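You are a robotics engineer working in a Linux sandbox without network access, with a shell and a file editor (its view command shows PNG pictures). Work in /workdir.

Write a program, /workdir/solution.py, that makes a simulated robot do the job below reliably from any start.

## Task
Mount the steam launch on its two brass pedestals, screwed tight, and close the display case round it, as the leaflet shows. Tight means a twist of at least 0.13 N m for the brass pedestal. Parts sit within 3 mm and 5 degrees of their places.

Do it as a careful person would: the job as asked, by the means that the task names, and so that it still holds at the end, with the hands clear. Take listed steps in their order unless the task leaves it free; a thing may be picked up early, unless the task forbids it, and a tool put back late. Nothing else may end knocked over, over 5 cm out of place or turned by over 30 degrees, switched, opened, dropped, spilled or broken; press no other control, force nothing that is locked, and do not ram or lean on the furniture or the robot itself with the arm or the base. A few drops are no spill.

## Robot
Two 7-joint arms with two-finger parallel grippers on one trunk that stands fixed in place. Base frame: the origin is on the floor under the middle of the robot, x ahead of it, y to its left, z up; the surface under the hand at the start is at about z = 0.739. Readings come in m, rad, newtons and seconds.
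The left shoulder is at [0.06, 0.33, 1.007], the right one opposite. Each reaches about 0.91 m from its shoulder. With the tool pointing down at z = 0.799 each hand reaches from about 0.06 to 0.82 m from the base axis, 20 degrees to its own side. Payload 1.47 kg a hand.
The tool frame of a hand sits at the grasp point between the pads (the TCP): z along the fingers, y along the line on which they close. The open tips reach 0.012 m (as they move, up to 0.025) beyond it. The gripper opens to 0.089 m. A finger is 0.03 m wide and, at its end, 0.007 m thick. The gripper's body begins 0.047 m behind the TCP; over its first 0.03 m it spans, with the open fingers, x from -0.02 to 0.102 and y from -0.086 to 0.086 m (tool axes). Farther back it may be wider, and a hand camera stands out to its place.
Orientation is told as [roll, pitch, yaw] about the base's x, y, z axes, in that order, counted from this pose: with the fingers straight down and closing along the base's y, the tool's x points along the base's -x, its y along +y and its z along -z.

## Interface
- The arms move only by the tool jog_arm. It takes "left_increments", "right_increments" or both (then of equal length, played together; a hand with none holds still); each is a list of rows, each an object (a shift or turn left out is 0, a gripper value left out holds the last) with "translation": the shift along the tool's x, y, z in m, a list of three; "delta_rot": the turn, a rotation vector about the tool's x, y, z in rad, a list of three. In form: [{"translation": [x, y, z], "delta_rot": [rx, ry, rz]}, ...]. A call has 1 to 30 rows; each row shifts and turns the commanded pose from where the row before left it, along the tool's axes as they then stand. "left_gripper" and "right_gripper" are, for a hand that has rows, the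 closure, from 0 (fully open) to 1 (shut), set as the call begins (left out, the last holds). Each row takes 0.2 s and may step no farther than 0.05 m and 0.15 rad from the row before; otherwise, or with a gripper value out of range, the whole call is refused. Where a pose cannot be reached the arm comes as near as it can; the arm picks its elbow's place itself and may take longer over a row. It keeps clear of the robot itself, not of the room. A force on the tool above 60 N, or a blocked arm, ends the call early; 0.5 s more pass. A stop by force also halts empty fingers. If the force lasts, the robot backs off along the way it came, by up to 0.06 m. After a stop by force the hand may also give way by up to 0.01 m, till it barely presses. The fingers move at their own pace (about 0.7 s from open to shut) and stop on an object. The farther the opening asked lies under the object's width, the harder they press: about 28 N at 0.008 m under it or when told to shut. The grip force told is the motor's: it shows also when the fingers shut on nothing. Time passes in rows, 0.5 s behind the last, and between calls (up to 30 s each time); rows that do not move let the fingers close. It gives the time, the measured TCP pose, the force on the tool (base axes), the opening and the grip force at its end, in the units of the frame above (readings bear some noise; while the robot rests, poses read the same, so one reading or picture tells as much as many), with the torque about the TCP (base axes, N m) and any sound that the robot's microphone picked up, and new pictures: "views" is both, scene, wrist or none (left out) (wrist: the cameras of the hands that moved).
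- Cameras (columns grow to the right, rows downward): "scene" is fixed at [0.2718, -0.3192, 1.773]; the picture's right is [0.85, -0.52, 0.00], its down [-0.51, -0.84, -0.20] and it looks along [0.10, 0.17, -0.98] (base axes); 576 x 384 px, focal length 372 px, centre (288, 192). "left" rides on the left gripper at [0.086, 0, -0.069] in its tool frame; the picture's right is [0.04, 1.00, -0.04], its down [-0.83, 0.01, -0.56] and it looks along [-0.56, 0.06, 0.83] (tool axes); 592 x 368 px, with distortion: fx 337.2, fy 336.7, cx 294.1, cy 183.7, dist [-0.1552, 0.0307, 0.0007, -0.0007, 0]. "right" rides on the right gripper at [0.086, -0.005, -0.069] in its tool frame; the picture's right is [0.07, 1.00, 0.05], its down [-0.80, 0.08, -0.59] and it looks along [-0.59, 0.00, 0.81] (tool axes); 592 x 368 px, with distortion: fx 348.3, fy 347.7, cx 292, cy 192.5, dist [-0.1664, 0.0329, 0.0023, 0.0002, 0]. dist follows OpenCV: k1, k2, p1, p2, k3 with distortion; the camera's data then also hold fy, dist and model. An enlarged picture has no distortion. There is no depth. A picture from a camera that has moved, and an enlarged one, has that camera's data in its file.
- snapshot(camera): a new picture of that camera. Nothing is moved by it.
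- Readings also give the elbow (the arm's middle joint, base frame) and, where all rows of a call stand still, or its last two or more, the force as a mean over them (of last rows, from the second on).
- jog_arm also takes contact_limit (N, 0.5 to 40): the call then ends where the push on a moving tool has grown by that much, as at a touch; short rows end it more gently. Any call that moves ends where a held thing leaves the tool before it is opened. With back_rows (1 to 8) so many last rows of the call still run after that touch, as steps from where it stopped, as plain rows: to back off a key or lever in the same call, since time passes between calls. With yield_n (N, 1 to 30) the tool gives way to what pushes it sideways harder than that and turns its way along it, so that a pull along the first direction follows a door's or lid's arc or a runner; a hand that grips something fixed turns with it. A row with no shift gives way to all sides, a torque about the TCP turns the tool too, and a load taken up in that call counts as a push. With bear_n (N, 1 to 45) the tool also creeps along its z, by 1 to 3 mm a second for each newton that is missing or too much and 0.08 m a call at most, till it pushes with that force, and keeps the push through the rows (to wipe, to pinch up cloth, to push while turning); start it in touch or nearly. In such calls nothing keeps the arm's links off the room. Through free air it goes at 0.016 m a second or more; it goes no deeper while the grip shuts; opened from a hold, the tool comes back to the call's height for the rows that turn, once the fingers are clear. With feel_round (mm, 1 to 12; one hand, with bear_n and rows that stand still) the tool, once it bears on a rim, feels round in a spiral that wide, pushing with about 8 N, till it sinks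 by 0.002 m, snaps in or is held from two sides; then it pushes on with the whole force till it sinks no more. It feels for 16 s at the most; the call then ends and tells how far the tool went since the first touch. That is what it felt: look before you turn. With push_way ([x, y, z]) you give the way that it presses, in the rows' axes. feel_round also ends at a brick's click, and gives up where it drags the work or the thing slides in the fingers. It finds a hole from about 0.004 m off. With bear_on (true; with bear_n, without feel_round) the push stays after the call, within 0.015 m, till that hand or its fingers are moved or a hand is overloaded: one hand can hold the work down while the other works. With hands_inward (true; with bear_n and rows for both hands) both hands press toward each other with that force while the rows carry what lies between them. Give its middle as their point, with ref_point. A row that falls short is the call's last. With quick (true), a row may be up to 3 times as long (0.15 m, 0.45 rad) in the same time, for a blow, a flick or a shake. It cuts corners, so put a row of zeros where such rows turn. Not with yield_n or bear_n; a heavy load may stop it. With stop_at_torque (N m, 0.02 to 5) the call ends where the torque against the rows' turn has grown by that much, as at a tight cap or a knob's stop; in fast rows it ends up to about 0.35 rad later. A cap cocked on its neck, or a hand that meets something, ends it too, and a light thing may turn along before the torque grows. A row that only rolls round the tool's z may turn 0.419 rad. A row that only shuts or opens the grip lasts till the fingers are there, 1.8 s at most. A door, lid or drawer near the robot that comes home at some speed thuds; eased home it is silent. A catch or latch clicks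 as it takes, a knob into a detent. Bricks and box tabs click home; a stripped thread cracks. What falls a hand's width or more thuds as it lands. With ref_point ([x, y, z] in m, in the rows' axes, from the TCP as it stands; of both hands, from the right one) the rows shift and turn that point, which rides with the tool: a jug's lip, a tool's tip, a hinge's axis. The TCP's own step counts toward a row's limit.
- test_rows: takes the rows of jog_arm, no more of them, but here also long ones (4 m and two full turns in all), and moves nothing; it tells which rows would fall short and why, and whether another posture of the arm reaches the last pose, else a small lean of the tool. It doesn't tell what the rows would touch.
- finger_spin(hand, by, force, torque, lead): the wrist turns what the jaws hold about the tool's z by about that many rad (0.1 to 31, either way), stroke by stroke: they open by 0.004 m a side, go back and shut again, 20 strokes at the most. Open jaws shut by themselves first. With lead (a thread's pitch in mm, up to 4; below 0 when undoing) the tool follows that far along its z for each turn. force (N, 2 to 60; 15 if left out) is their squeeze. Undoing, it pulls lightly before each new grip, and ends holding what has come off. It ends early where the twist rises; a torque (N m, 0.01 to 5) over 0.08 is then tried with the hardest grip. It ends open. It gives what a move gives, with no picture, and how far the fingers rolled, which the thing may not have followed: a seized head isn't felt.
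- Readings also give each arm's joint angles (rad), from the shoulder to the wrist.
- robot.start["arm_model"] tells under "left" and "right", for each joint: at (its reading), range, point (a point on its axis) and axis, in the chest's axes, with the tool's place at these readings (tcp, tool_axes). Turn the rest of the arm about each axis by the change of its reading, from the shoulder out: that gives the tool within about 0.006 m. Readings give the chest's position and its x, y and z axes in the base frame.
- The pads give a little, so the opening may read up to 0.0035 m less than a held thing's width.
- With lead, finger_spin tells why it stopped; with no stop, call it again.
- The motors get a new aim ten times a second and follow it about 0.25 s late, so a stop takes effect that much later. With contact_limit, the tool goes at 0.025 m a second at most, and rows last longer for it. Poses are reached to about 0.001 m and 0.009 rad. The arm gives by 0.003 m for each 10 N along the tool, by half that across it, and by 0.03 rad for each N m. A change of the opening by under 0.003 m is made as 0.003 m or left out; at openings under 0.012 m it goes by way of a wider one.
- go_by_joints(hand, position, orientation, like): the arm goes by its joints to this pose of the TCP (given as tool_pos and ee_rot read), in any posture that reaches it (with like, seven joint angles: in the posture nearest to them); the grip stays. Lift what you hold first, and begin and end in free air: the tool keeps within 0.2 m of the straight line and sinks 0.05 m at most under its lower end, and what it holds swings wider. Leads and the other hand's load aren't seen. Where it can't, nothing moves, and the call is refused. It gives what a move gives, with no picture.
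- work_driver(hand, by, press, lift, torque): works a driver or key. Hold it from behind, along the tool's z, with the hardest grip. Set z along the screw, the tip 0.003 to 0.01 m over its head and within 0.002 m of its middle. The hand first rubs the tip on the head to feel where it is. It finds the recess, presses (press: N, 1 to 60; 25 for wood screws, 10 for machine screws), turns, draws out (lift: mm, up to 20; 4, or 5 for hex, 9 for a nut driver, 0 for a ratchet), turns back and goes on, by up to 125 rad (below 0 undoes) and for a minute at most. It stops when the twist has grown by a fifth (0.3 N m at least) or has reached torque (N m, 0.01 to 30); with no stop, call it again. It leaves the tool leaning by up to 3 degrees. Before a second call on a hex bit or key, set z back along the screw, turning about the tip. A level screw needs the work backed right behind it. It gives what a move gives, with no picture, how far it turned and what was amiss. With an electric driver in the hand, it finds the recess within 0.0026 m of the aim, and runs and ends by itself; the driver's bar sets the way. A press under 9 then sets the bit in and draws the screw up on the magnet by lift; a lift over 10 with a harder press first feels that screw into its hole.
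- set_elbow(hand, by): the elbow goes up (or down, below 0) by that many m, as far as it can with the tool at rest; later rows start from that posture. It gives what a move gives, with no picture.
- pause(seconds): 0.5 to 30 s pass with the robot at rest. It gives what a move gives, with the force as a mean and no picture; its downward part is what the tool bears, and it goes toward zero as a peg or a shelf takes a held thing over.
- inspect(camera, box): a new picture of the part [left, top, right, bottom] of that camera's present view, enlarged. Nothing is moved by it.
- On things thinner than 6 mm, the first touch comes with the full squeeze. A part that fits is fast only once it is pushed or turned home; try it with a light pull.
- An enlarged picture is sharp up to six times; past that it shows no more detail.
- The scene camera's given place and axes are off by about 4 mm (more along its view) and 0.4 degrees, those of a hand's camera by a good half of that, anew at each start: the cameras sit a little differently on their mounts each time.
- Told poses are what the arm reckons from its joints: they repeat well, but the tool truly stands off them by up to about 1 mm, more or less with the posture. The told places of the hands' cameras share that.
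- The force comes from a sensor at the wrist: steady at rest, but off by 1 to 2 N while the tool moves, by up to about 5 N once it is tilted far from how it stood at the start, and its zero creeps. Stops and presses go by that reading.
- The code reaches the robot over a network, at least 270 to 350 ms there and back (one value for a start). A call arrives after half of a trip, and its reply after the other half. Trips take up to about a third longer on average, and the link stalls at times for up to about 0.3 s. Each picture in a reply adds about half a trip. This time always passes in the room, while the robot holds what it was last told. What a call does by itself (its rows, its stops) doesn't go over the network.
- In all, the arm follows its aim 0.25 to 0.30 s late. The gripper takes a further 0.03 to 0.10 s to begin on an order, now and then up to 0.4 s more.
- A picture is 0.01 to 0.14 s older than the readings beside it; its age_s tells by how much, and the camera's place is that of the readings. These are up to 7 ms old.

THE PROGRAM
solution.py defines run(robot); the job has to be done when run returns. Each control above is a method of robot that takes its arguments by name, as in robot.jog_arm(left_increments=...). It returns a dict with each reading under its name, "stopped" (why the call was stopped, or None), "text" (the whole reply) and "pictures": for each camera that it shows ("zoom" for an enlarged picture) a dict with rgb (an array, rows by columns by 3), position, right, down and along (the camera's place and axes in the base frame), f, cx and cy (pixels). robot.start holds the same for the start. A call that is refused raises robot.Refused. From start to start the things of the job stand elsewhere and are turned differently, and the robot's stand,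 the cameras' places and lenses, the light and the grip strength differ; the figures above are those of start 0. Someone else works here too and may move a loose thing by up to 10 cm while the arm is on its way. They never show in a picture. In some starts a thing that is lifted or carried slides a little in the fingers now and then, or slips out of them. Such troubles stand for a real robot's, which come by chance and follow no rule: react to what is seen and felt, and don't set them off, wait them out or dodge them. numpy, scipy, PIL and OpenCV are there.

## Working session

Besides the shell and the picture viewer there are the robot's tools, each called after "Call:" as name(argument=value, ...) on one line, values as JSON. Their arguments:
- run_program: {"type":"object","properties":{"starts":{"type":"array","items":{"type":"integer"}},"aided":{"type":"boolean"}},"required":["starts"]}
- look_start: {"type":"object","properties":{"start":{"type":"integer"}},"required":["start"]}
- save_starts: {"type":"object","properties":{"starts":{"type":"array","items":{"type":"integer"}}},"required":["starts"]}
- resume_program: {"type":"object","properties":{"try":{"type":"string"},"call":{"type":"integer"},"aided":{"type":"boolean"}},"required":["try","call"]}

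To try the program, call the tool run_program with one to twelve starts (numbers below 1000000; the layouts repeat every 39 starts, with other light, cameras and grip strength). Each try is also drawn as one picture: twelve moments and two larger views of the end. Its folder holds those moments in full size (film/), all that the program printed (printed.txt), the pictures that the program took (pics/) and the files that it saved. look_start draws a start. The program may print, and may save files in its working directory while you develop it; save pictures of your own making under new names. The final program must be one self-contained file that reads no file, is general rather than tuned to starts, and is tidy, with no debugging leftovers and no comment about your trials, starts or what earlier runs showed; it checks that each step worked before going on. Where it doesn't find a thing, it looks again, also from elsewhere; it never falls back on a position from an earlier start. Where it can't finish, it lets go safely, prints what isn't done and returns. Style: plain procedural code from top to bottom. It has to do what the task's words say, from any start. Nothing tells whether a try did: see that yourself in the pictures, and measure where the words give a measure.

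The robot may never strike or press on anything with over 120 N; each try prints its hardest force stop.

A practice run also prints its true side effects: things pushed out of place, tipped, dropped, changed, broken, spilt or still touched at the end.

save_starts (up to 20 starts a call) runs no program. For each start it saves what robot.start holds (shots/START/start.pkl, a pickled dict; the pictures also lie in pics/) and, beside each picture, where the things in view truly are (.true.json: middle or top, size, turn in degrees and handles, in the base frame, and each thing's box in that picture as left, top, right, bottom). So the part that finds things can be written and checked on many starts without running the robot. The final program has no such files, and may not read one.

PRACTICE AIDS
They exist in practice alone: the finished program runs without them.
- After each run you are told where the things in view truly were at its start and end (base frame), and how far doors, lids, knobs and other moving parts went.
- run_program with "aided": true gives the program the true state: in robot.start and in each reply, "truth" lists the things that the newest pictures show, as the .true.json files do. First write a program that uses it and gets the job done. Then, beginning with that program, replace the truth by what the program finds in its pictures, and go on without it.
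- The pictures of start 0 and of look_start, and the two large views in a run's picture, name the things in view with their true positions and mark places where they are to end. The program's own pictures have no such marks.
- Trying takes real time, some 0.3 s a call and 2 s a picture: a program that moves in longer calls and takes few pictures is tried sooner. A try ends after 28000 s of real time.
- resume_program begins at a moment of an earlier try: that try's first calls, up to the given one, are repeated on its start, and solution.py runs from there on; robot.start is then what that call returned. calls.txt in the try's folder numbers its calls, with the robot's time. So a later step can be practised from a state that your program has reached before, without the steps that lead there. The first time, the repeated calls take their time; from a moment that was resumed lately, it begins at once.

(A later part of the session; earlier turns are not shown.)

```bash
cd /workdir/dev; cat src/60_plan.py src/65_grips.py
```

```text
# ---------------------------------------------------------------- room to move

def other(hand):
    return HANDS[1 - HANDS.index(hand)]


def hand_balls(hand, width):
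    """Balls (x, y, z, radius) that fill the gripper and its camera, in the tool's frame."""
    gap, tip = width / 2 / MM, tip_length(width) / MM
    layers = ((3.5, 3.5, 3.5, 11.5, 5), (11, 4.5, 4.5, 10.5, 4), (20, 6, 6, 9, 3), (30, 8, 8, 7, 2),
              (43, 15, 14, 3, 2), (60, 21, 20, 0, 1))
    balls = [(x, side * (gap + out), tip - back, radius) for back, out, radius, span, count in layers
             for x in np.linspace(-span, span, count) for side in (-1, 1)]
    balls += [(0, side * y, z, radius) for side in (-1, 1)
              for y, z, radius in ((gap / 2 + 33, tip - 85, 20), (10, -67, 21), (28, -67, 21), (22, -92, 33))]
    balls += [(0, 0, -125, 42), (0, 0, -165, 45), (0, 0, -205, 48), (0, 0, -247, 50)]
    camera = carry(known["mount"][hand], -0.015 * Z) / MM
    return MM * np.array(balls + [(*camera, 26), (*(camera + (35, 0, -130)) / 2, 13)])


def arm_balls(hand, tools, width, elbow, wrist):
    """Centres of the balls that fill hand and arm at each tool pose, and their radii."""
    balls = hand_balls(hand, width)
    centres = np.einsum("nij,kj->nki", tools[:, :3, :3], balls[:, :3]) + tools[:, None, :3, 3]
    hinge = unit(np.cross(wrist - tools[:, :3, 3], tools[:, :3, 2]))
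    crank = elbow + 0.075 * unit(np.cross(wrist - elbow, Z))
    links = [wrist + 0.05 * hinge, wrist - 0.05 * hinge, crank, *np.linspace(wrist, elbow, 5)]
    return np.concatenate([centres, np.stack(links, 1)], 1), np.r_[balls[:, 3], 0.05, 0.05, np.full(6, 0.06)]


def distance_to(points, things):
    """About how far each point is from the nearest of the things."""
    nearest = np.full(points.shape[:-1], 1.0)
    for shape, frame in things:
        local = carry(inverse(frame), points) / known["size"]
        for solid in shape:
            corners = solid["rings"].reshape(-1, 3)
            beyond = np.maximum(corners.min(0) - local, local - corners.max(0))
            away = np.linalg.norm(np.maximum(beyond, 0), axis=-1) + np.minimum(beyond.max(-1), 0)
            near = away < 0.03
            if near.any():
                closer = np.min([(local[near] @ p[:, :3].T + p[:, 3]).max(1) for p in solid["pieces"]], 0)
                away[near] = np.maximum(away[near], closer)
            nearest = np.minimum(nearest, away)
    return nearest


def outline_points(name):
    """Points along the edges of the box round a part, in its frame."""
    corners = corners_of(name)
    axes = [np.linspace(low, high, int((high - low) / 0.03) + 2) for low, high in zip(corners.min(0), corners.max(0))]
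    return np.stack(np.meshgrid(*axes), -1).reshape(-1, 3)


def room(hand, tools, width, ignore=(), load=None, mind_other=False):
    """For each tool pose, the gap between the arm (and the load's points, in the tool's frame) and all else."""
    tools = np.reshape(tools, (-1, 4, 4))
    centres, radii = arm_balls(hand, tools, width, *postures(hand, tools)[2:])
    if load is not None:
        centres = np.concatenate([np.einsum("nij,kj->nki", tools[:, :3, :3], load) + tools[:, None, :3, 3], centres], 1)
        radii = np.r_[np.zeros(len(load)), radii]
    things = things_but(*ignore, *known["held"].get(hand, ())[:1]) + [(SURROUNDINGS, known["at"]["board"])]
    gaps = distance_to(centres, things) - radii
    for side in HANDS:
        column = centres[:, :-8] - known["arm"][side]["points"][1]
        column[..., 2] = np.maximum(column[..., 2], 0)
        gaps[:, :-8] = np.minimum(gaps[:, :-8], np.linalg.norm(column, axis=-1) - 0.1 - radii[:-8])
    if mind_other:
        elbow, wrist, tool = arm_at(other(hand), known["reading"][other(hand) + "_joint angles"])
        theirs, their_radii = arm_balls(other(hand), tool[None], opening(other(hand)), elbow[None], wrist[None])
        between_arms = cdist(centres.reshape(-1, 3), theirs[0]) - their_radii
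        gaps = np.minimum(gaps, between_arms.min(1).reshape(gaps.shape) - radii - 0.02)
    return gaps.min(1)


def ease(hand, tools):
    """For each tool pose, how well the arm reaches it: under 0 not at all, 1 with all to spare."""
    joints, spare, _, wrist = postures(hand, tools)
    out = np.linalg.norm((wrist - known["arm"][hand]["points"][1])[:, :2], axis=1)
    return np.min([(spare - 0.004) / 0.04, (out - 0.13) / 0.1, (2.75 - joints[:, 3]) / 0.3,
                   (2.0 - np.abs(joints[:, 0])) / 0.3, (1.9 - np.abs(joints[:, 4])) / 0.4,
                   (joints[:, 5] - 0.3) / 0.3, (2.7 - joints[:, 5]) / 0.3,
                   (3.02 - np.abs(joints[:, 6])) / 0.2, np.ones(len(spare))], 0)


def load_points(hand):
    if hand not in known["held"]:
        return None
    name, grip = known["held"][hand]
    return carry(grip, outline_points(name))


def way_to(hand, goal):
    """Poses that lead to the goal: up, round as the joints would go, and down, no higher than needed."""
    start, load = known["aim"][hand], load_points(hand)
    first, last = np.array(known["reading"][hand + "_joint angles"]), postures(hand, goal)[0][0]
    count = int(np.abs(last - first).max() / 0.12 + apart(start, goal)[0] / 0.06) + 2
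    swing = [start] + [arm_at(hand, joints)[2] for joints in np.linspace(first, last, count)[1:-1]] + [goal]
    ends = room(hand, [start, goal], opening(hand), load=load, mind_other=True)
    best = None
    for height in min(start[2, 3], goal[2, 3]) + np.arange(0, 0.33, 0.025):
        corners = np.array([raised(frame, max(0, height - frame[2, 3])) for frame in swing])
        for _ in range(3):
            _, spare, _, wrist = postures(hand, corners)
            inward = unit((known["arm"][hand]["points"][1] - wrist) * (1, 1, 0))
            corners[:, :3, 3] += inward * np.maximum(0.004 - spare, 0)[:, None]
        corners = [start, *corners, goal]
        path = [frame for a, b in zip(corners, corners[1:]) if sum(apart(a, b)) > 1e-6 for frame in line(a, b, 0.02)]
        if not path:
            return [goal]
        places = np.array(path)[:, :3, 3]
        wanted = np.min([gap - 0.003 + 0.1 * np.linalg.norm((places - end[:3, 3])[:, :2], axis=1)
                         for gap, end in zip(ends, (start, goal))], 0)
        lack = np.max(np.minimum(wanted, 0.03) - room(hand, path, opening(hand), load=load, mind_other=True))
        if best is None or lack < best[0] - 0.001:
            best = lack, path
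        if lack <= 0:
            break
    if best[0] > 0.02:
        raise Trouble(f"the {hand} hand finds no free way")
    return thinned(start, best[1])


def thinned(start, path):
    """As few poses of the path as make rows of an allowed length."""
    kept = [start]
    for frame, following in zip(path, path[1:]):
        distance, angle = apart(kept[-1], following)
        if distance > 0.042 or angle > 0.14 or angle_between(frame[:3, 3] - kept[-1][:3, 3],
                                                               following[:3, 3] - frame[:3, 3]) > 0.6:
            kept.append(frame)
    return kept[1:] + path[-1:]


def raise_elbow(hand, slack):
    wanted = postures(hand, tool_pose(hand))[2][0]
    if np.linalg.norm(wanted - known["reading"][hand + "_elbow"]) > slack:
        act("set_elbow", hand=hand, by=0.2)
        print("   elbow", hand, mm(wanted - known["reading"][hand + "_elbow"]), known["reading"]["time_s"])  # DEV


def travel(hand, goal, width=None):
    """Go to the goal through free air, keeping the elbow up and off the wall."""
    path = way_to(hand, goal) + [goal]
    shoulder = carry(inverse(known["at"]["board"]), known["arm"][hand]["points"][1])
    slack = np.clip(shoulder[1] + WALL - 0.19, 0.035, 0.12)
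    for part in np.array_split(path, len(path) // (12 if slack < 0.1 else 30) + 1):
        if not follow(hand, part, width):
            raise Trouble(f"the {hand} hand was stopped on its way")
        raise_elbow(hand, slack)
    distance, angle = apart(goal, tool_pose(hand))
    if distance > 1.0 * MM or angle > 0.01:
        known["aim"][hand] = tool_pose(hand)
        move(hand, goal)
    else:
        known["aim"][hand] = between(goal, tool_pose(hand), 0.3)


def park(hand):
    """Put the hand aside, as far out as the room allows."""
    if known["parked"].get(hand) is not known["aim"][hand]:
        side = 1 if hand == "left" else -1
        options = np.array([(out, yaw) for out in np.arange(-0.3, 0.8, 0.1) for yaw in np.arange(0, 6.2, 0.3)])
        poses = [shift(known["arm"][hand]["points"][1] + 0.31 * level(side * out) + 0.06 * Z) @ turn(yaw * Z)
                 @ pose(TOOL_DOWN, (0, 0, 0)) for out, yaw in options]
        merit = (options[:, 0] + 2 * ease(hand, poses) - 0.3 * effort(hand, poses)
                 + 100 * np.minimum(room(hand, poses, FULL_OPENING), 0.05))
        travel(hand, poses[np.argmax(merit)])
        known["parked"][hand] = known["aim"][hand]


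def effort(hand, tools):
    """How far the joint that turns most has to go to each tool pose."""
    return np.abs(postures(hand, tools)[0] - known["reading"][hand + "_joint angles"]).max(1)


def viewing_pose(hand, target, way, slant, distance):
    """The tool pose whose camera looks at the target, heading that way and slanting off the vertical."""
    along = np.sin(slant) * level(way) - np.cos(slant) * Z
    right = level(way + np.pi / 2)
    eye = pose(np.transpose([right, np.cross(along, right), along]), target - distance * along)
    return eye @ turn(-0.1 * X) @ inverse(known["mount"][hand])


def go_to_see(hand, name, points, distance, slant, way=None, unlike=()):
    """Bring the hand's camera to a free view of the points. Gives the heading of that view."""
    if other(hand) not in known["held"]:
        park(other(hand))
    points = np.reshape(points, (-1, 3))
    target, width = points.mean(0), None if hand in known["held"] else FULL_OPENING
    options = np.array([(w, max(slant + s, 0.05), distance + d) for w in np.arange(0, 6.2, np.pi / 12) + (way or 0)
                        for s in (0, -0.2, 0.2, 0.4) for d in (0, 0.05, 0.12, 0.2)])
    poses = np.array([viewing_pose(hand, target, *option) for option in options])
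    easy = ease(hand, poses)
    free = room(hand, poses, width or opening(hand), load=load_points(hand), mind_other=True) > 0.025
    usable = np.flatnonzero((easy > 0.1) & free)
    if not len(usable):
        raise Trouble(f"the {hand} hand finds no view of the {name}")
    options, poses = options[usable], poses[usable]
    cost = 0.12 * effort(hand, poses) - 0.3 * easy[usable] + 1.5 * np.abs(options[:, 1] - slant) + 4 * options[:, 2]
    if way is not None:
        cost += np.abs(wrap(options[:, 0] - way))
    for earlier in unlike:
        cost += 1.5 * np.maximum(0, 1.4 - np.abs(wrap(options[:, 0] - earlier)))
    for i in np.argsort(cost)[:40]:
        view = {"told": poses[i] @ known["mount"][hand], "camera": hand}
        covered = [behind(view, points, *thing) for thing in things_but(name, *known["held"].get(hand, ())[:1])]
        cost[i] -= 3 * (1 - np.mean(np.any(covered, 0)))
    best = np.argmin(cost)
    travel(hand, poses[best], width)
    return options[best, 0]


# ---------------------------------------------------------------- choosing grips

def tips_at(point, along, across, width):
    """The tool pose with the finger tips at the point, pointing along and closing across."""
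    return pose(np.transpose([np.cross(across, along), across, along]), point - tip_length(width) * along)


def both_ways(point, along, across, width, play, cost):
    """A grip in a part's frame, with the camera on either side."""
    return [{"tool": tips_at(point, along, side * across, width), "width": width, "open": width + play, "cost": cost}
            for side in (-1, 1)]


def foot_width():
    return sized(2 * FOOT_RADIUS * np.cos(np.pi / 12))


def foot_grips():
    """On the flats of an upright pedestal's foot, from above."""
    return [grip for flat in np.arange(6) * np.pi / 6
            for grip in both_ways(3 * MM * Z, -Z, level(flat), foot_width(), 0.011, 0)]


def side_grips(frame):
    """On the flats of a lying pedestal's foot, leaning toward its top."""
    flat = np.round(heading(frame[2, :3]) * 6 / np.pi) * np.pi / 6
    up, grips = level(flat), []
    for lean in (0.35, 0.17, 0, -0.17):
        back, edge = np.cos(lean) * up + np.sin(lean) * Z, np.cos(lean) * Z - np.sin(lean) * up
        tips = (2.8 * MM - foot_width() / 2 + 0.015 * abs(np.sin(lean))) * up + (0.015 * edge[2] - 0.5 * MM) * Z
        grips += both_ways(tips, -back, np.cross(Z, up), foot_width(), 0.011, 0)
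    return grips


def launch_grips():
    """Across the hull from above, or over the ends of the cabin's roof from any side."""
    grips = [grip for x in (-3, -18, 12) for pitch in (0, -0.25, 0.25, -0.5, 0.5) for grip in
             both_ways(sized((x, 0, DECK)) + 0.014 * (along := np.sin(pitch) * X - np.cos(pitch) * Z), along, Y,
                       sized(BEAM), 0.014, abs(x + 3) / 60 + abs(pitch))]
    for roll in np.radians(np.arange(-60, 61, 10)):
        back, edge = np.sin(roll) * Y + np.cos(roll) * Z, np.cos(roll) * Y - np.sin(roll) * Z
        slope = np.tan(abs(roll) + 1e-6)
        corner = (sized((-39.8, 0, 48.1)) + 2 * MM * Z
                  + np.sign(roll) * np.clip(3.7 * (1 / slope - slope), -3, 15) * MM * Y)
        grips += both_ways(corner - np.sign(roll) * 0.015 * edge, -back, X, sized(49), 0.008, 1 + abs(roll))
    return grips


def pane_grips(name):
    """On the top edge; off the middle and leaning in the pane's plane if the reach asks for it."""
    half = sized(PANE_LENGTH[kind_of(name)] / 2)
    return [grip for share in (0, -0.3, 0.3, -0.6, 0.6) for lean in (0, -0.25, 0.25, -0.5, 0.5, -0.75, 0.75) for grip in
            both_ways(sized(PANE_HEIGHT) * Z + share * half * X + 0.028 * (along := np.sin(lean) * X - np.cos(lean) * Z),
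                      along, Y, sized(PANE_THICKNESS), 0.013, 12 * abs(share * half) + abs(lean))]


def knob_grips():
    grips = []
    for yaw in np.arange(12) * np.pi / 12:
        for lean in (0, -0.25, 0.25, -0.5, 0.5):
            along = np.sin(lean) * level(yaw) - np.cos(lean) * Z
            grips += both_ways(sized(26.2) * Z + (0.009 - 0.005 * abs(lean)) * along, along, level(yaw + np.pi / 2),
                               sized(2 * KNOB_RADIUS), 0.014, 1.5 * abs(lean) + 0.3 * abs(np.cos(yaw)))
    return grips


def merit_of(hand, tools, width, ignore=(), rise=0.05):
    """How good it is to come down from the rise to each tool pose: 0 at best, under -50 if it can't be done."""
    tools = np.reshape(tools, (-1, 4, 4))
    easy = np.minimum(ease(hand, tools), ease(hand, raised(tools, rise)))
    merit = np.full(len(tools), -100.0)
    if np.any(reached := easy > 0):
        tools, easy = tools[reached], easy[reached]
        gap = np.min([room(hand, raised(tools, height), width, ignore) for height in (0, 0.015, 0.04, 0.07)], 0)
        wide = room(hand, raised(tools, 0.008), width, ignore)
        merit[reached] = np.where(gap > 0.5 * MM, 100 * np.minimum(wide - 0.01, 0) - 2 * (1 - easy) ** 3, -100)
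    return merit


def plan_carry(name, grips, goals, hands=HANDS, rise=0.05, costs=0):
    """The best hand, grip and goal for taking the part to one of the goals; None if there is no way."""
    plans = []
    tools = np.array([grip["tool"] for grip in grips])
    widths = np.array([grip["open"] for grip in grips])
    for hand in hands:
        for width in np.unique(widths):
            chosen = np.flatnonzero(widths == width)
            taking = merit_of(hand, known["at"][name] @ tools[chosen], width, [name])
            taking -= [grips[i]["cost"] + 0.3 * (hand not in known["calibrated"]) for i in chosen]
            chosen, taking = chosen[taking > -50], taking[taking > -50]
            if len(chosen):
                placing = merit_of(hand, np.array(goals)[:, None] @ tools[chosen], width, [name], rise)
                total = placing.reshape(len(goals), -1) + taking - np.reshape(costs, (-1, 1))
                goal, grip = np.unravel_index(np.argmax(total), total.shape)
                plans.append((total.max(), hand, grips[chosen[grip]], goal))
    plans = [plan for plan in plans if plan[0] > -50]
    print("   plan", name, [(round(p[0], 2), p[1], round(p[2]["cost"], 2), int(p[3])) for p in plans])  # DEV
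    return max(plans, key=lambda plan: plan[0])[1:] if plans else None
```

```bash
cd /workdir/dev; cat src/70_find.py devtail.py lib.py t3.py ed.py show.py
```

```text
# ---------------------------------------------------------------- finding the parts

def hunt_on_board(name, views, near=None, reach=1.0):
    """Hunt for a part as it may rest on or beside the board, within reach of a point."""
    board = known["at"]["board"]
    x, y, _ = (0, 0, 0) if near is None else carry(inverse(board), near)
    roll = {"base": 0, "lid": 0, "launch": 1.75, "pedestal": 1.85}.get(kind_of(name), 0.12)
    sunk, above = (-0.014, 0.012) if roll > 1 else (-0.002, 0.006)
    yaw = 0.5 if "pane" in name else 3.5
    low = (max(x - reach, -0.23), max(y - reach, -0.5), sunk, -yaw, -roll)
    high = (min(x + reach, 0.22), min(y + reach, 0.42), above, yaw, roll)
    frame, score = hunt(name, views, board, low, high, 4000 if reach < 0.05 else 30000 if roll else 8000)
    print("   hunt", name, round(score, 2), mm(carry(inverse(board), frame[:3, 3])).round(), frame[2, 2].round(2))  # DEV
    return frame, score


def look_round(hand, name, points, distance, slants, margin):
    ways, views = [], []
    for slant in slants:
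        ways.append(go_to_see(hand, name, points, distance, slant, unlike=ways))
        views.append(close_up(hand, points, margin))
    return views


def nearer_hand(point):
    return "left" if point[1] > 0 else "right"


def find_board():
    """Look down from in front of both shoulders and find the board. Gives the pictures."""
    height = known["lens"]["left"]["position"][2] * 0 + 0.751
    views = [as_view(known["lens"][camera], camera) for camera in known["lens"]]
    bounds = (0.35, -0.25, 0.739, -0.4, 0), (0.65, 0.3, 0.739, 0.4, 0)
    known["at"]["board"] = shift((0.45, 0.1, height))
    for hand, side in zip(HANDS, (1, -1)):
        raise_elbow(hand, 0.03)
        travel(hand, viewing_pose(hand, np.array([0.54, side * 0.26, height]), np.pi, 0.15, 0.46), FULL_OPENING)
        views.append(snapshot(hand))
    board, score = hunt("board", views, np.eye(4), *bounds, 4000)
    known["at"]["board"], support = fit("board", board, views[-2:], 0.012, LEVEL, 0.03)
    print("board", score, support, known["size"])  # DEV
    return views[-2:]


def survey():
    """Find all parts roughly."""
    views = find_board()
    for hand, side in zip(HANDS, (1, -1)):
        board = known["at"]["board"]
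        go_to_see(hand, "board", spot(board, (-70, side * 130, 0)), 0.42, 0.2, way=heading(-board[:3, 0]))
        views.append(snapshot(hand))
    known["at"]["board"] = board = fit("board", board, views, 0.008, LEVEL, 0.03)[0]
    for name in ("base", "lid", "launch", "pedestal 1", "pedestal 2"):
        known["at"][name] = hunt_on_board(name, views)[0]
    known["at"]["base"] = fit("base", known["at"]["base"], views, 0.006, LEVEL, 0.02)[0]
    known["at"].update({name: board @ shift(sized(slot)) for name, slot in RACK.items()})
    return views


def calibrate(hand):
    """Measure the base closely and by touch, and with it the parts' size and the hand's camera."""
    base = known["at"]["base"]
    views = look_round(hand, "base", carry(base, outline_points("base")), 0.36, (0.4,), 0.005)
    for end in (1, -1):
        tops = spot(base, [(end * POST_X, side * POST_Y, POST_TOP) for side in (-1, 1)])
        views += look_round(hand, "base", tops, 0.17, (0.7, 0.3), 0.015)
    base, support = fit("base", base, views, 0.005, LEVEL, 0.02, [hand])
    print("calib", hand, round(support, 2), known["size"], mm(known["fix"][hand]), rel(known["at"]["base"], base))  # DEV
    if support < 0.7:
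        raise Trouble("the base is not where it was")
    known["at"]["base"] = base
    tools = [tips_at(spot(base, (0, 0, FLOOR + 5)), -Z, level(yaw), 0) for yaw in np.arange(0, 6.2, 0.3)]
    tool = tools[np.argmax(merit_of(hand, tools, 0.04) - 0.05 * effort(hand, tools))]
    travel(hand, raised(tool, 0.12), 0)
    move(hand, raised(tool, 0.02))
    idle = force(hand)[2]
    lower(hand, 0.035, 2.5, 0.003)
    press(hand, 2.5, idle, 0.006)
    error = carry(tool_pose(hand), tip_length(0) * Z)[2] - spot(base, (0, 0, FLOOR))[2]
    lift(hand, 0.13, 0.03)
    known["at"]["base"], support = fit("base", raised(base, error), views, 0.002, SLIDING, 0.02, [hand])
    print("touch", mm(error), round(support, 2), known["size"], mm(known["fix"][hand]))  # DEV
    known["calibrated"].add(hand)
    return views


def find_plate(hand):
    """Turn the base's frame so that the name plate lies on its -y side."""
    base = known["at"]["base"]
    if base[0, 1] < 0:
        base = base @ turn(np.pi * Z)
    plate, wood = (spot(base, [(i * x, -61, z) for x in xs for i in (-1, 1) for z in (13, 15, 17)])
                   for xs in (range(2, 36, 3), range(60, 110, 4)))
    go_to_see(hand, "", plate - 0.003 * base[:3, 1], 0.22, 0.8, way=heading(base[:3, 1]))
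    view = close_up(hand, wood)
    redness = tints(view)[..., 0]
    contrast = np.median(sample(redness, project(view, wood))) - np.median(sample(redness, project(view, plate)))
    print("plate", contrast)  # DEV
    known["at"]["base"] = base if contrast > 0.12 else base @ turn(np.pi * Z)


def find_panes():
    board, views = known["at"]["board"], []
    for way, slant in ((0.6, 0.4), (1.57, 0.5), (2.6, 0.4)):
        go_to_see("left", "", spot(board, (20, 250, 70)), 0.3, slant, way=way + heading(board[:3, 0]))
        views.append(snapshot("left"))
    for name in RACK:
        del known["at"][name]
    for name in RACK:
        frame = hunt_on_board(name, views, spot(board, (40, 250, 0)), 0.13)[0]
        known["at"][name], support = fit(name, frame, views, 0.0015, LOOSE)
        print("  ", name, round(support, 2))  # DEV


def measure(hand, name):
    """Look at a loose part from two sides. True if it is near where it was thought to be."""
    kind = kind_of(name)
    distance = {"pedestal": 0.17, "launch": 0.24}.get(kind, 0.3)
    views = look_round(hand, name, carry(known["at"][name], outline_points(name)), distance, (0.3, 0.6), 0.02)
    frame = known["at"][name] if "pane" in name else hunt_on_board(name, views, middle_of(name), 0.025)[0]
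    spins = (0, 0.17, 0.35) if kind == "pedestal" else (0,)
    doubt = 0.004 if kind in ("launch", "lid") else 0.0015
    frame, support = max((fit(name, frame @ turn(spin * Z), views, doubt, LOOSE) for spin in spins), key=lambda f: f[1])
    print("measure", name, round(support, 2), err(name, frame))  # DEV
    if support > 0.58:
        known["at"][name] = frame
    return support > 0.58


def find(hand, name):
    """Measure a loose part, searching ever wider if it is no longer where it was."""
    for reach in (0.15, 1.0, 1.0):
        if measure(hand, name):
            return
        board = known["at"]["board"]
        spots = [middle_of(name)] if reach < 1 else spot(board, [(-30, -200, 0), (-30, 200, 0)])
        views = [view for point in spots
                 for view in look_round(hand if reach < 1 else nearer_hand(point), name, point, 0.4, (0.15, 0.3), 0.3)]
        known["at"][name] = hunt_on_board(name, views, middle_of(name), reach)[0]
    raise Trouble(f"the {name} is not to be found")


def glance(hand, name, freedom, doubt=0.002, least=0.55):
    """From where the hand is, check and correct a part's frame. False if the part isn't there."""
    view = close_up(hand, carry(known["at"][name], outline_points(name)))
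    frame, support = fit(name, known["at"][name], [view], doubt, freedom)
    print("   glance", name, round(support, 2), rel(known["at"][name], frame))  # DEV
    if support > least:
        known["at"][name] = frame
    return support > least


# ---- development helpers
import pickle, time
np.set_printoptions(precision=4, suppress=True, linewidth=160)
LOG = []
_act = act
def act(control, **a):
    try:
        r = _act(control, **a)
    except known['robot'].Refused as e:
        print('REFUSED', control, e); raise
    LOG.append((control, a, {k: v for k, v in r.items() if k != 'pictures'}))
    if r['stopped']: print('   [%d] stop:' % len(LOG), r['stopped'][:150])
    return r
def extra():
    return [l for l in known['reading']['text'].split('\n') if not l.startswith(('left_', 'right_', 'chest', 'left joints', 'right joints'))]
def truth(name):
    return [t for t in known['reading']['truth'] if t['name'] == name]

VIEWS=[]
_snapshot,_close_up=snapshot,close_up
def _keep(v):
    v['call']=len(LOG); v['at']={k:f.copy() for k,f in known['at'].items()}; v['held']=dict(known['held']); VIEWS.append(v); return v
def snapshot(*a,**k): return _keep(_snapshot(*a,**k))
def close_up(*a,**k): return _keep(_close_up(*a,**k))
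def state(): return {k:v for k,v in known.items() if k!='robot'}
def checkpoint(tag):
    import copy
    print('== checkpoint',tag,'call',len(LOG)+known.get('call0',0),'t',known['reading']['time_s'])
    pickle.dump(dict(state(),call0=len(LOG)+known.get('call0',0)),open('ck_%s.pkl'%tag,'wb'))
def resume(robot,path):
    known.clear(); known.update(pickle.load(open(path,'rb')),robot=robot); known['reading'].update(robot.start)
def dump():
    pickle.dump((VIEWS,state(),LOG),open('data.pkl','wb'))
def mm(v): return np.round(np.array(v)*1000,2)
def rel(a,b):
    e=inverse(a)@b; return '%s mm %s mrad'%(mm(e[:3,3]),np.round(turn_of(e)*1000,1))
def truth_frames(T=None):
    out={};n={}
    names={'display case base':'base','model steam launch':'launch','display case lid':'lid','brass pedestal':'pedestal','long pane':'long pane','short pane':'short pane','display case project board':'board'}
    for t in (T or known['reading']['truth']):
        k=names.get(t['name'])
        if not k: continue
        F=shift(t['centre'])@turn(Z*np.radians(t['yaw']))
        if k=='board': F=F@turn(Z*np.pi/2)@shift(Z*(.0117-t['size'][2]/2))
        else: F=F@turn(X*np.radians(t['tilt'] if 'pane' not in k else 0))@shift(-Z*t['size'][2]/2)
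        if k in('pedestal','long pane','short pane'): n[k]=n.get(k,0)+1; k+=' %d'%n[k]
        out[k]=F
    return out
def err(n,F):
    T=known['reading'].get('truth')
    if not T: return ''
    c=corners_of(n);m=(c.min(0)+c.max(0))/2
    d=[carry(F,m)-carry(G,m) for k,G in truth_frames([t for t in T if 'centre' in t and 'yaw' in t]).items() if kind_of(k)==kind_of(n)]
    return 'err %s'%mm(min(d,key=np.linalg.norm)).round(1) if d else ''
import glob,pickle,json
src=''.join(open(f).read() for f in sorted(glob.glob('/workdir/dev/src/*.py')))+open('/workdir/dev/devtail.py').read()
open('/tmp/all_src.py','w').write(src)
exec(compile(src,'/tmp/all_src.py','exec'))
from mont import mont
def shot_truth(s):
    T={}
    for f in glob.glob('/workdir/shots/%s/pics/*.true.json'%s):
        d=json.load(open(f))
        for t in (d if isinstance(d,list) else d['things']):
            if 'centre' in t: T[(t['name'],tuple(t['centre']))]=t
    return list(T.values())
SHOTS=sorted(int(x.split('/')[-1]) for x in glob.glob('/workdir/shots/*'))
def load(run):
    V,S,L=pickle.load(open(glob.glob(f'/workdir/runs/{run}/data.pkl')[0],'rb'));known.clear();known.update(felt={});known.update(S);return V,L
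def draw(v,at,col=(255,0,255)):
    im=v['rgb'].copy()
    for n,F in at.items():
        P=visible_edges(v,shape_of(n),F,[])[0]
        if len(P):
            for p in project(v,place(F,P)): im[int(round(p[1])),int(round(p[0]))]=col; im[int(round(p[1])),int(round(p[0]))+1]=col
    return im
def heat(m): return np.clip(np.stack([m*90+0,m*90,-m*90],-1),0,255).astype(np.uint8)
def mid(n,F):
    c=corners_of(n);return carry(F,(c.min(0)+c.max(0))/2)
from lib import *
import builtins,sys
for s in SHOTS[int(sys.argv[1])::2]:
    if s>38 and s!=53: continue
    st=pickle.load(open(f'/workdir/shots/{s}/start.pkl','rb'))
    class R: start=st
    wake(R);T=shot_truth(s);known['at']=truth_frames(T);known['size']=[t for t in T if 'base' in t['name']][0]['size'][0]/.288
    known['calibrated']=set(HANDS);B=known['at']['base'];o=[]
    def print(*a): o.append('%s %s'%(a[1][:2]+a[1][-1],' '.join('%s%.1f'%(p[1][0],-p[0]) for p in sorted(a[2])[::-1][:1]) or 'NONE'))
    if 'launch' in known['at']:
      if known['at']['launch'][2,2]>.9: plan_carry('launch',launch_grips(),[B@shift(sized((0,0,37.7)))])
      known['at']['launch']=B@shift(sized((0,0,37.7)))
    for k,c in(('short pane',(POST_X,0,FLOOR)),('long pane',(0,POST_Y,FLOOR))):
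        for i in(1,2):
            n='%s %d'%(k,i)
            if n not in known['at']: continue
            G=[B@turn(i*np.pi*Z)@shift(sized(c))@turn((j+.5*(k[0]=='s'))*np.pi*Z) for j in(0,1)]
            plan_carry(n,pane_grips(n),G,rise=.125);known['at'][n]=G[0]
    if 'lid' in known['at']: plan_carry('lid',knob_grips(),[B@turn(j*np.pi*Z)@shift(sized((0,0,POST_TOP))) for j in(0,1)],rise=.02)
    builtins.print(s,' | '.join(o),flush=True)
import re
def sub(p,a,b,n=1):
    p='/workdir/dev/'+p;s=open(p).read()
    assert a in s,(p,a[:60])
    open(p,'w').write(s.replace(a,b) if n==0 else s.replace(a,b,n))
def fn(p,name,new):
    p='/workdir/dev/'+p;s=open(p).read()
    lines=s.split('\n');i=[k for k,l in enumerate(lines) if l.startswith('def %s('%name)][0];j=i+1
    while j<len(lines) and (lines[j]=='' or lines[j][0]==' '): j+=1
    new=new.strip('\n').split('\n')+['',''] if new else []
    open(p,'w').write('\n'.join(lines[:i]+new+(lines[j:] or [''])))
from PIL import Image
import glob,sys
sys.path.insert(0,'/workdir/dev')
from mont import mont
import numpy as np
d=sorted(glob.glob('/workdir/runs/*'))[-1] if sys.argv[1]=='last' else glob.glob('/workdir/runs/'+sys.argv[1]+'*')[0]
f=[x for x in sorted(glob.glob(d+"/pics/*.png")) if "/000_" not in x]
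a=int(sys.argv[2]) if len(sys.argv)>2 else 0
b=int(sys.argv[3]) if len(sys.argv)>3 else 999
cols=int(sys.argv[4]) if len(sys.argv)>4 else 3
sc=float(sys.argv[5]) if len(sys.argv)>5 else 1
f=f[a:b]
mont([np.array(Image.open(x).convert('RGB').rotate(0 if 'scene' in x else 180)) for k,x in enumerate(f)],'/tmp/m.png',cols,sc,labels=[x.split('/')[-1] for x in f])
print(d,len(f))
```

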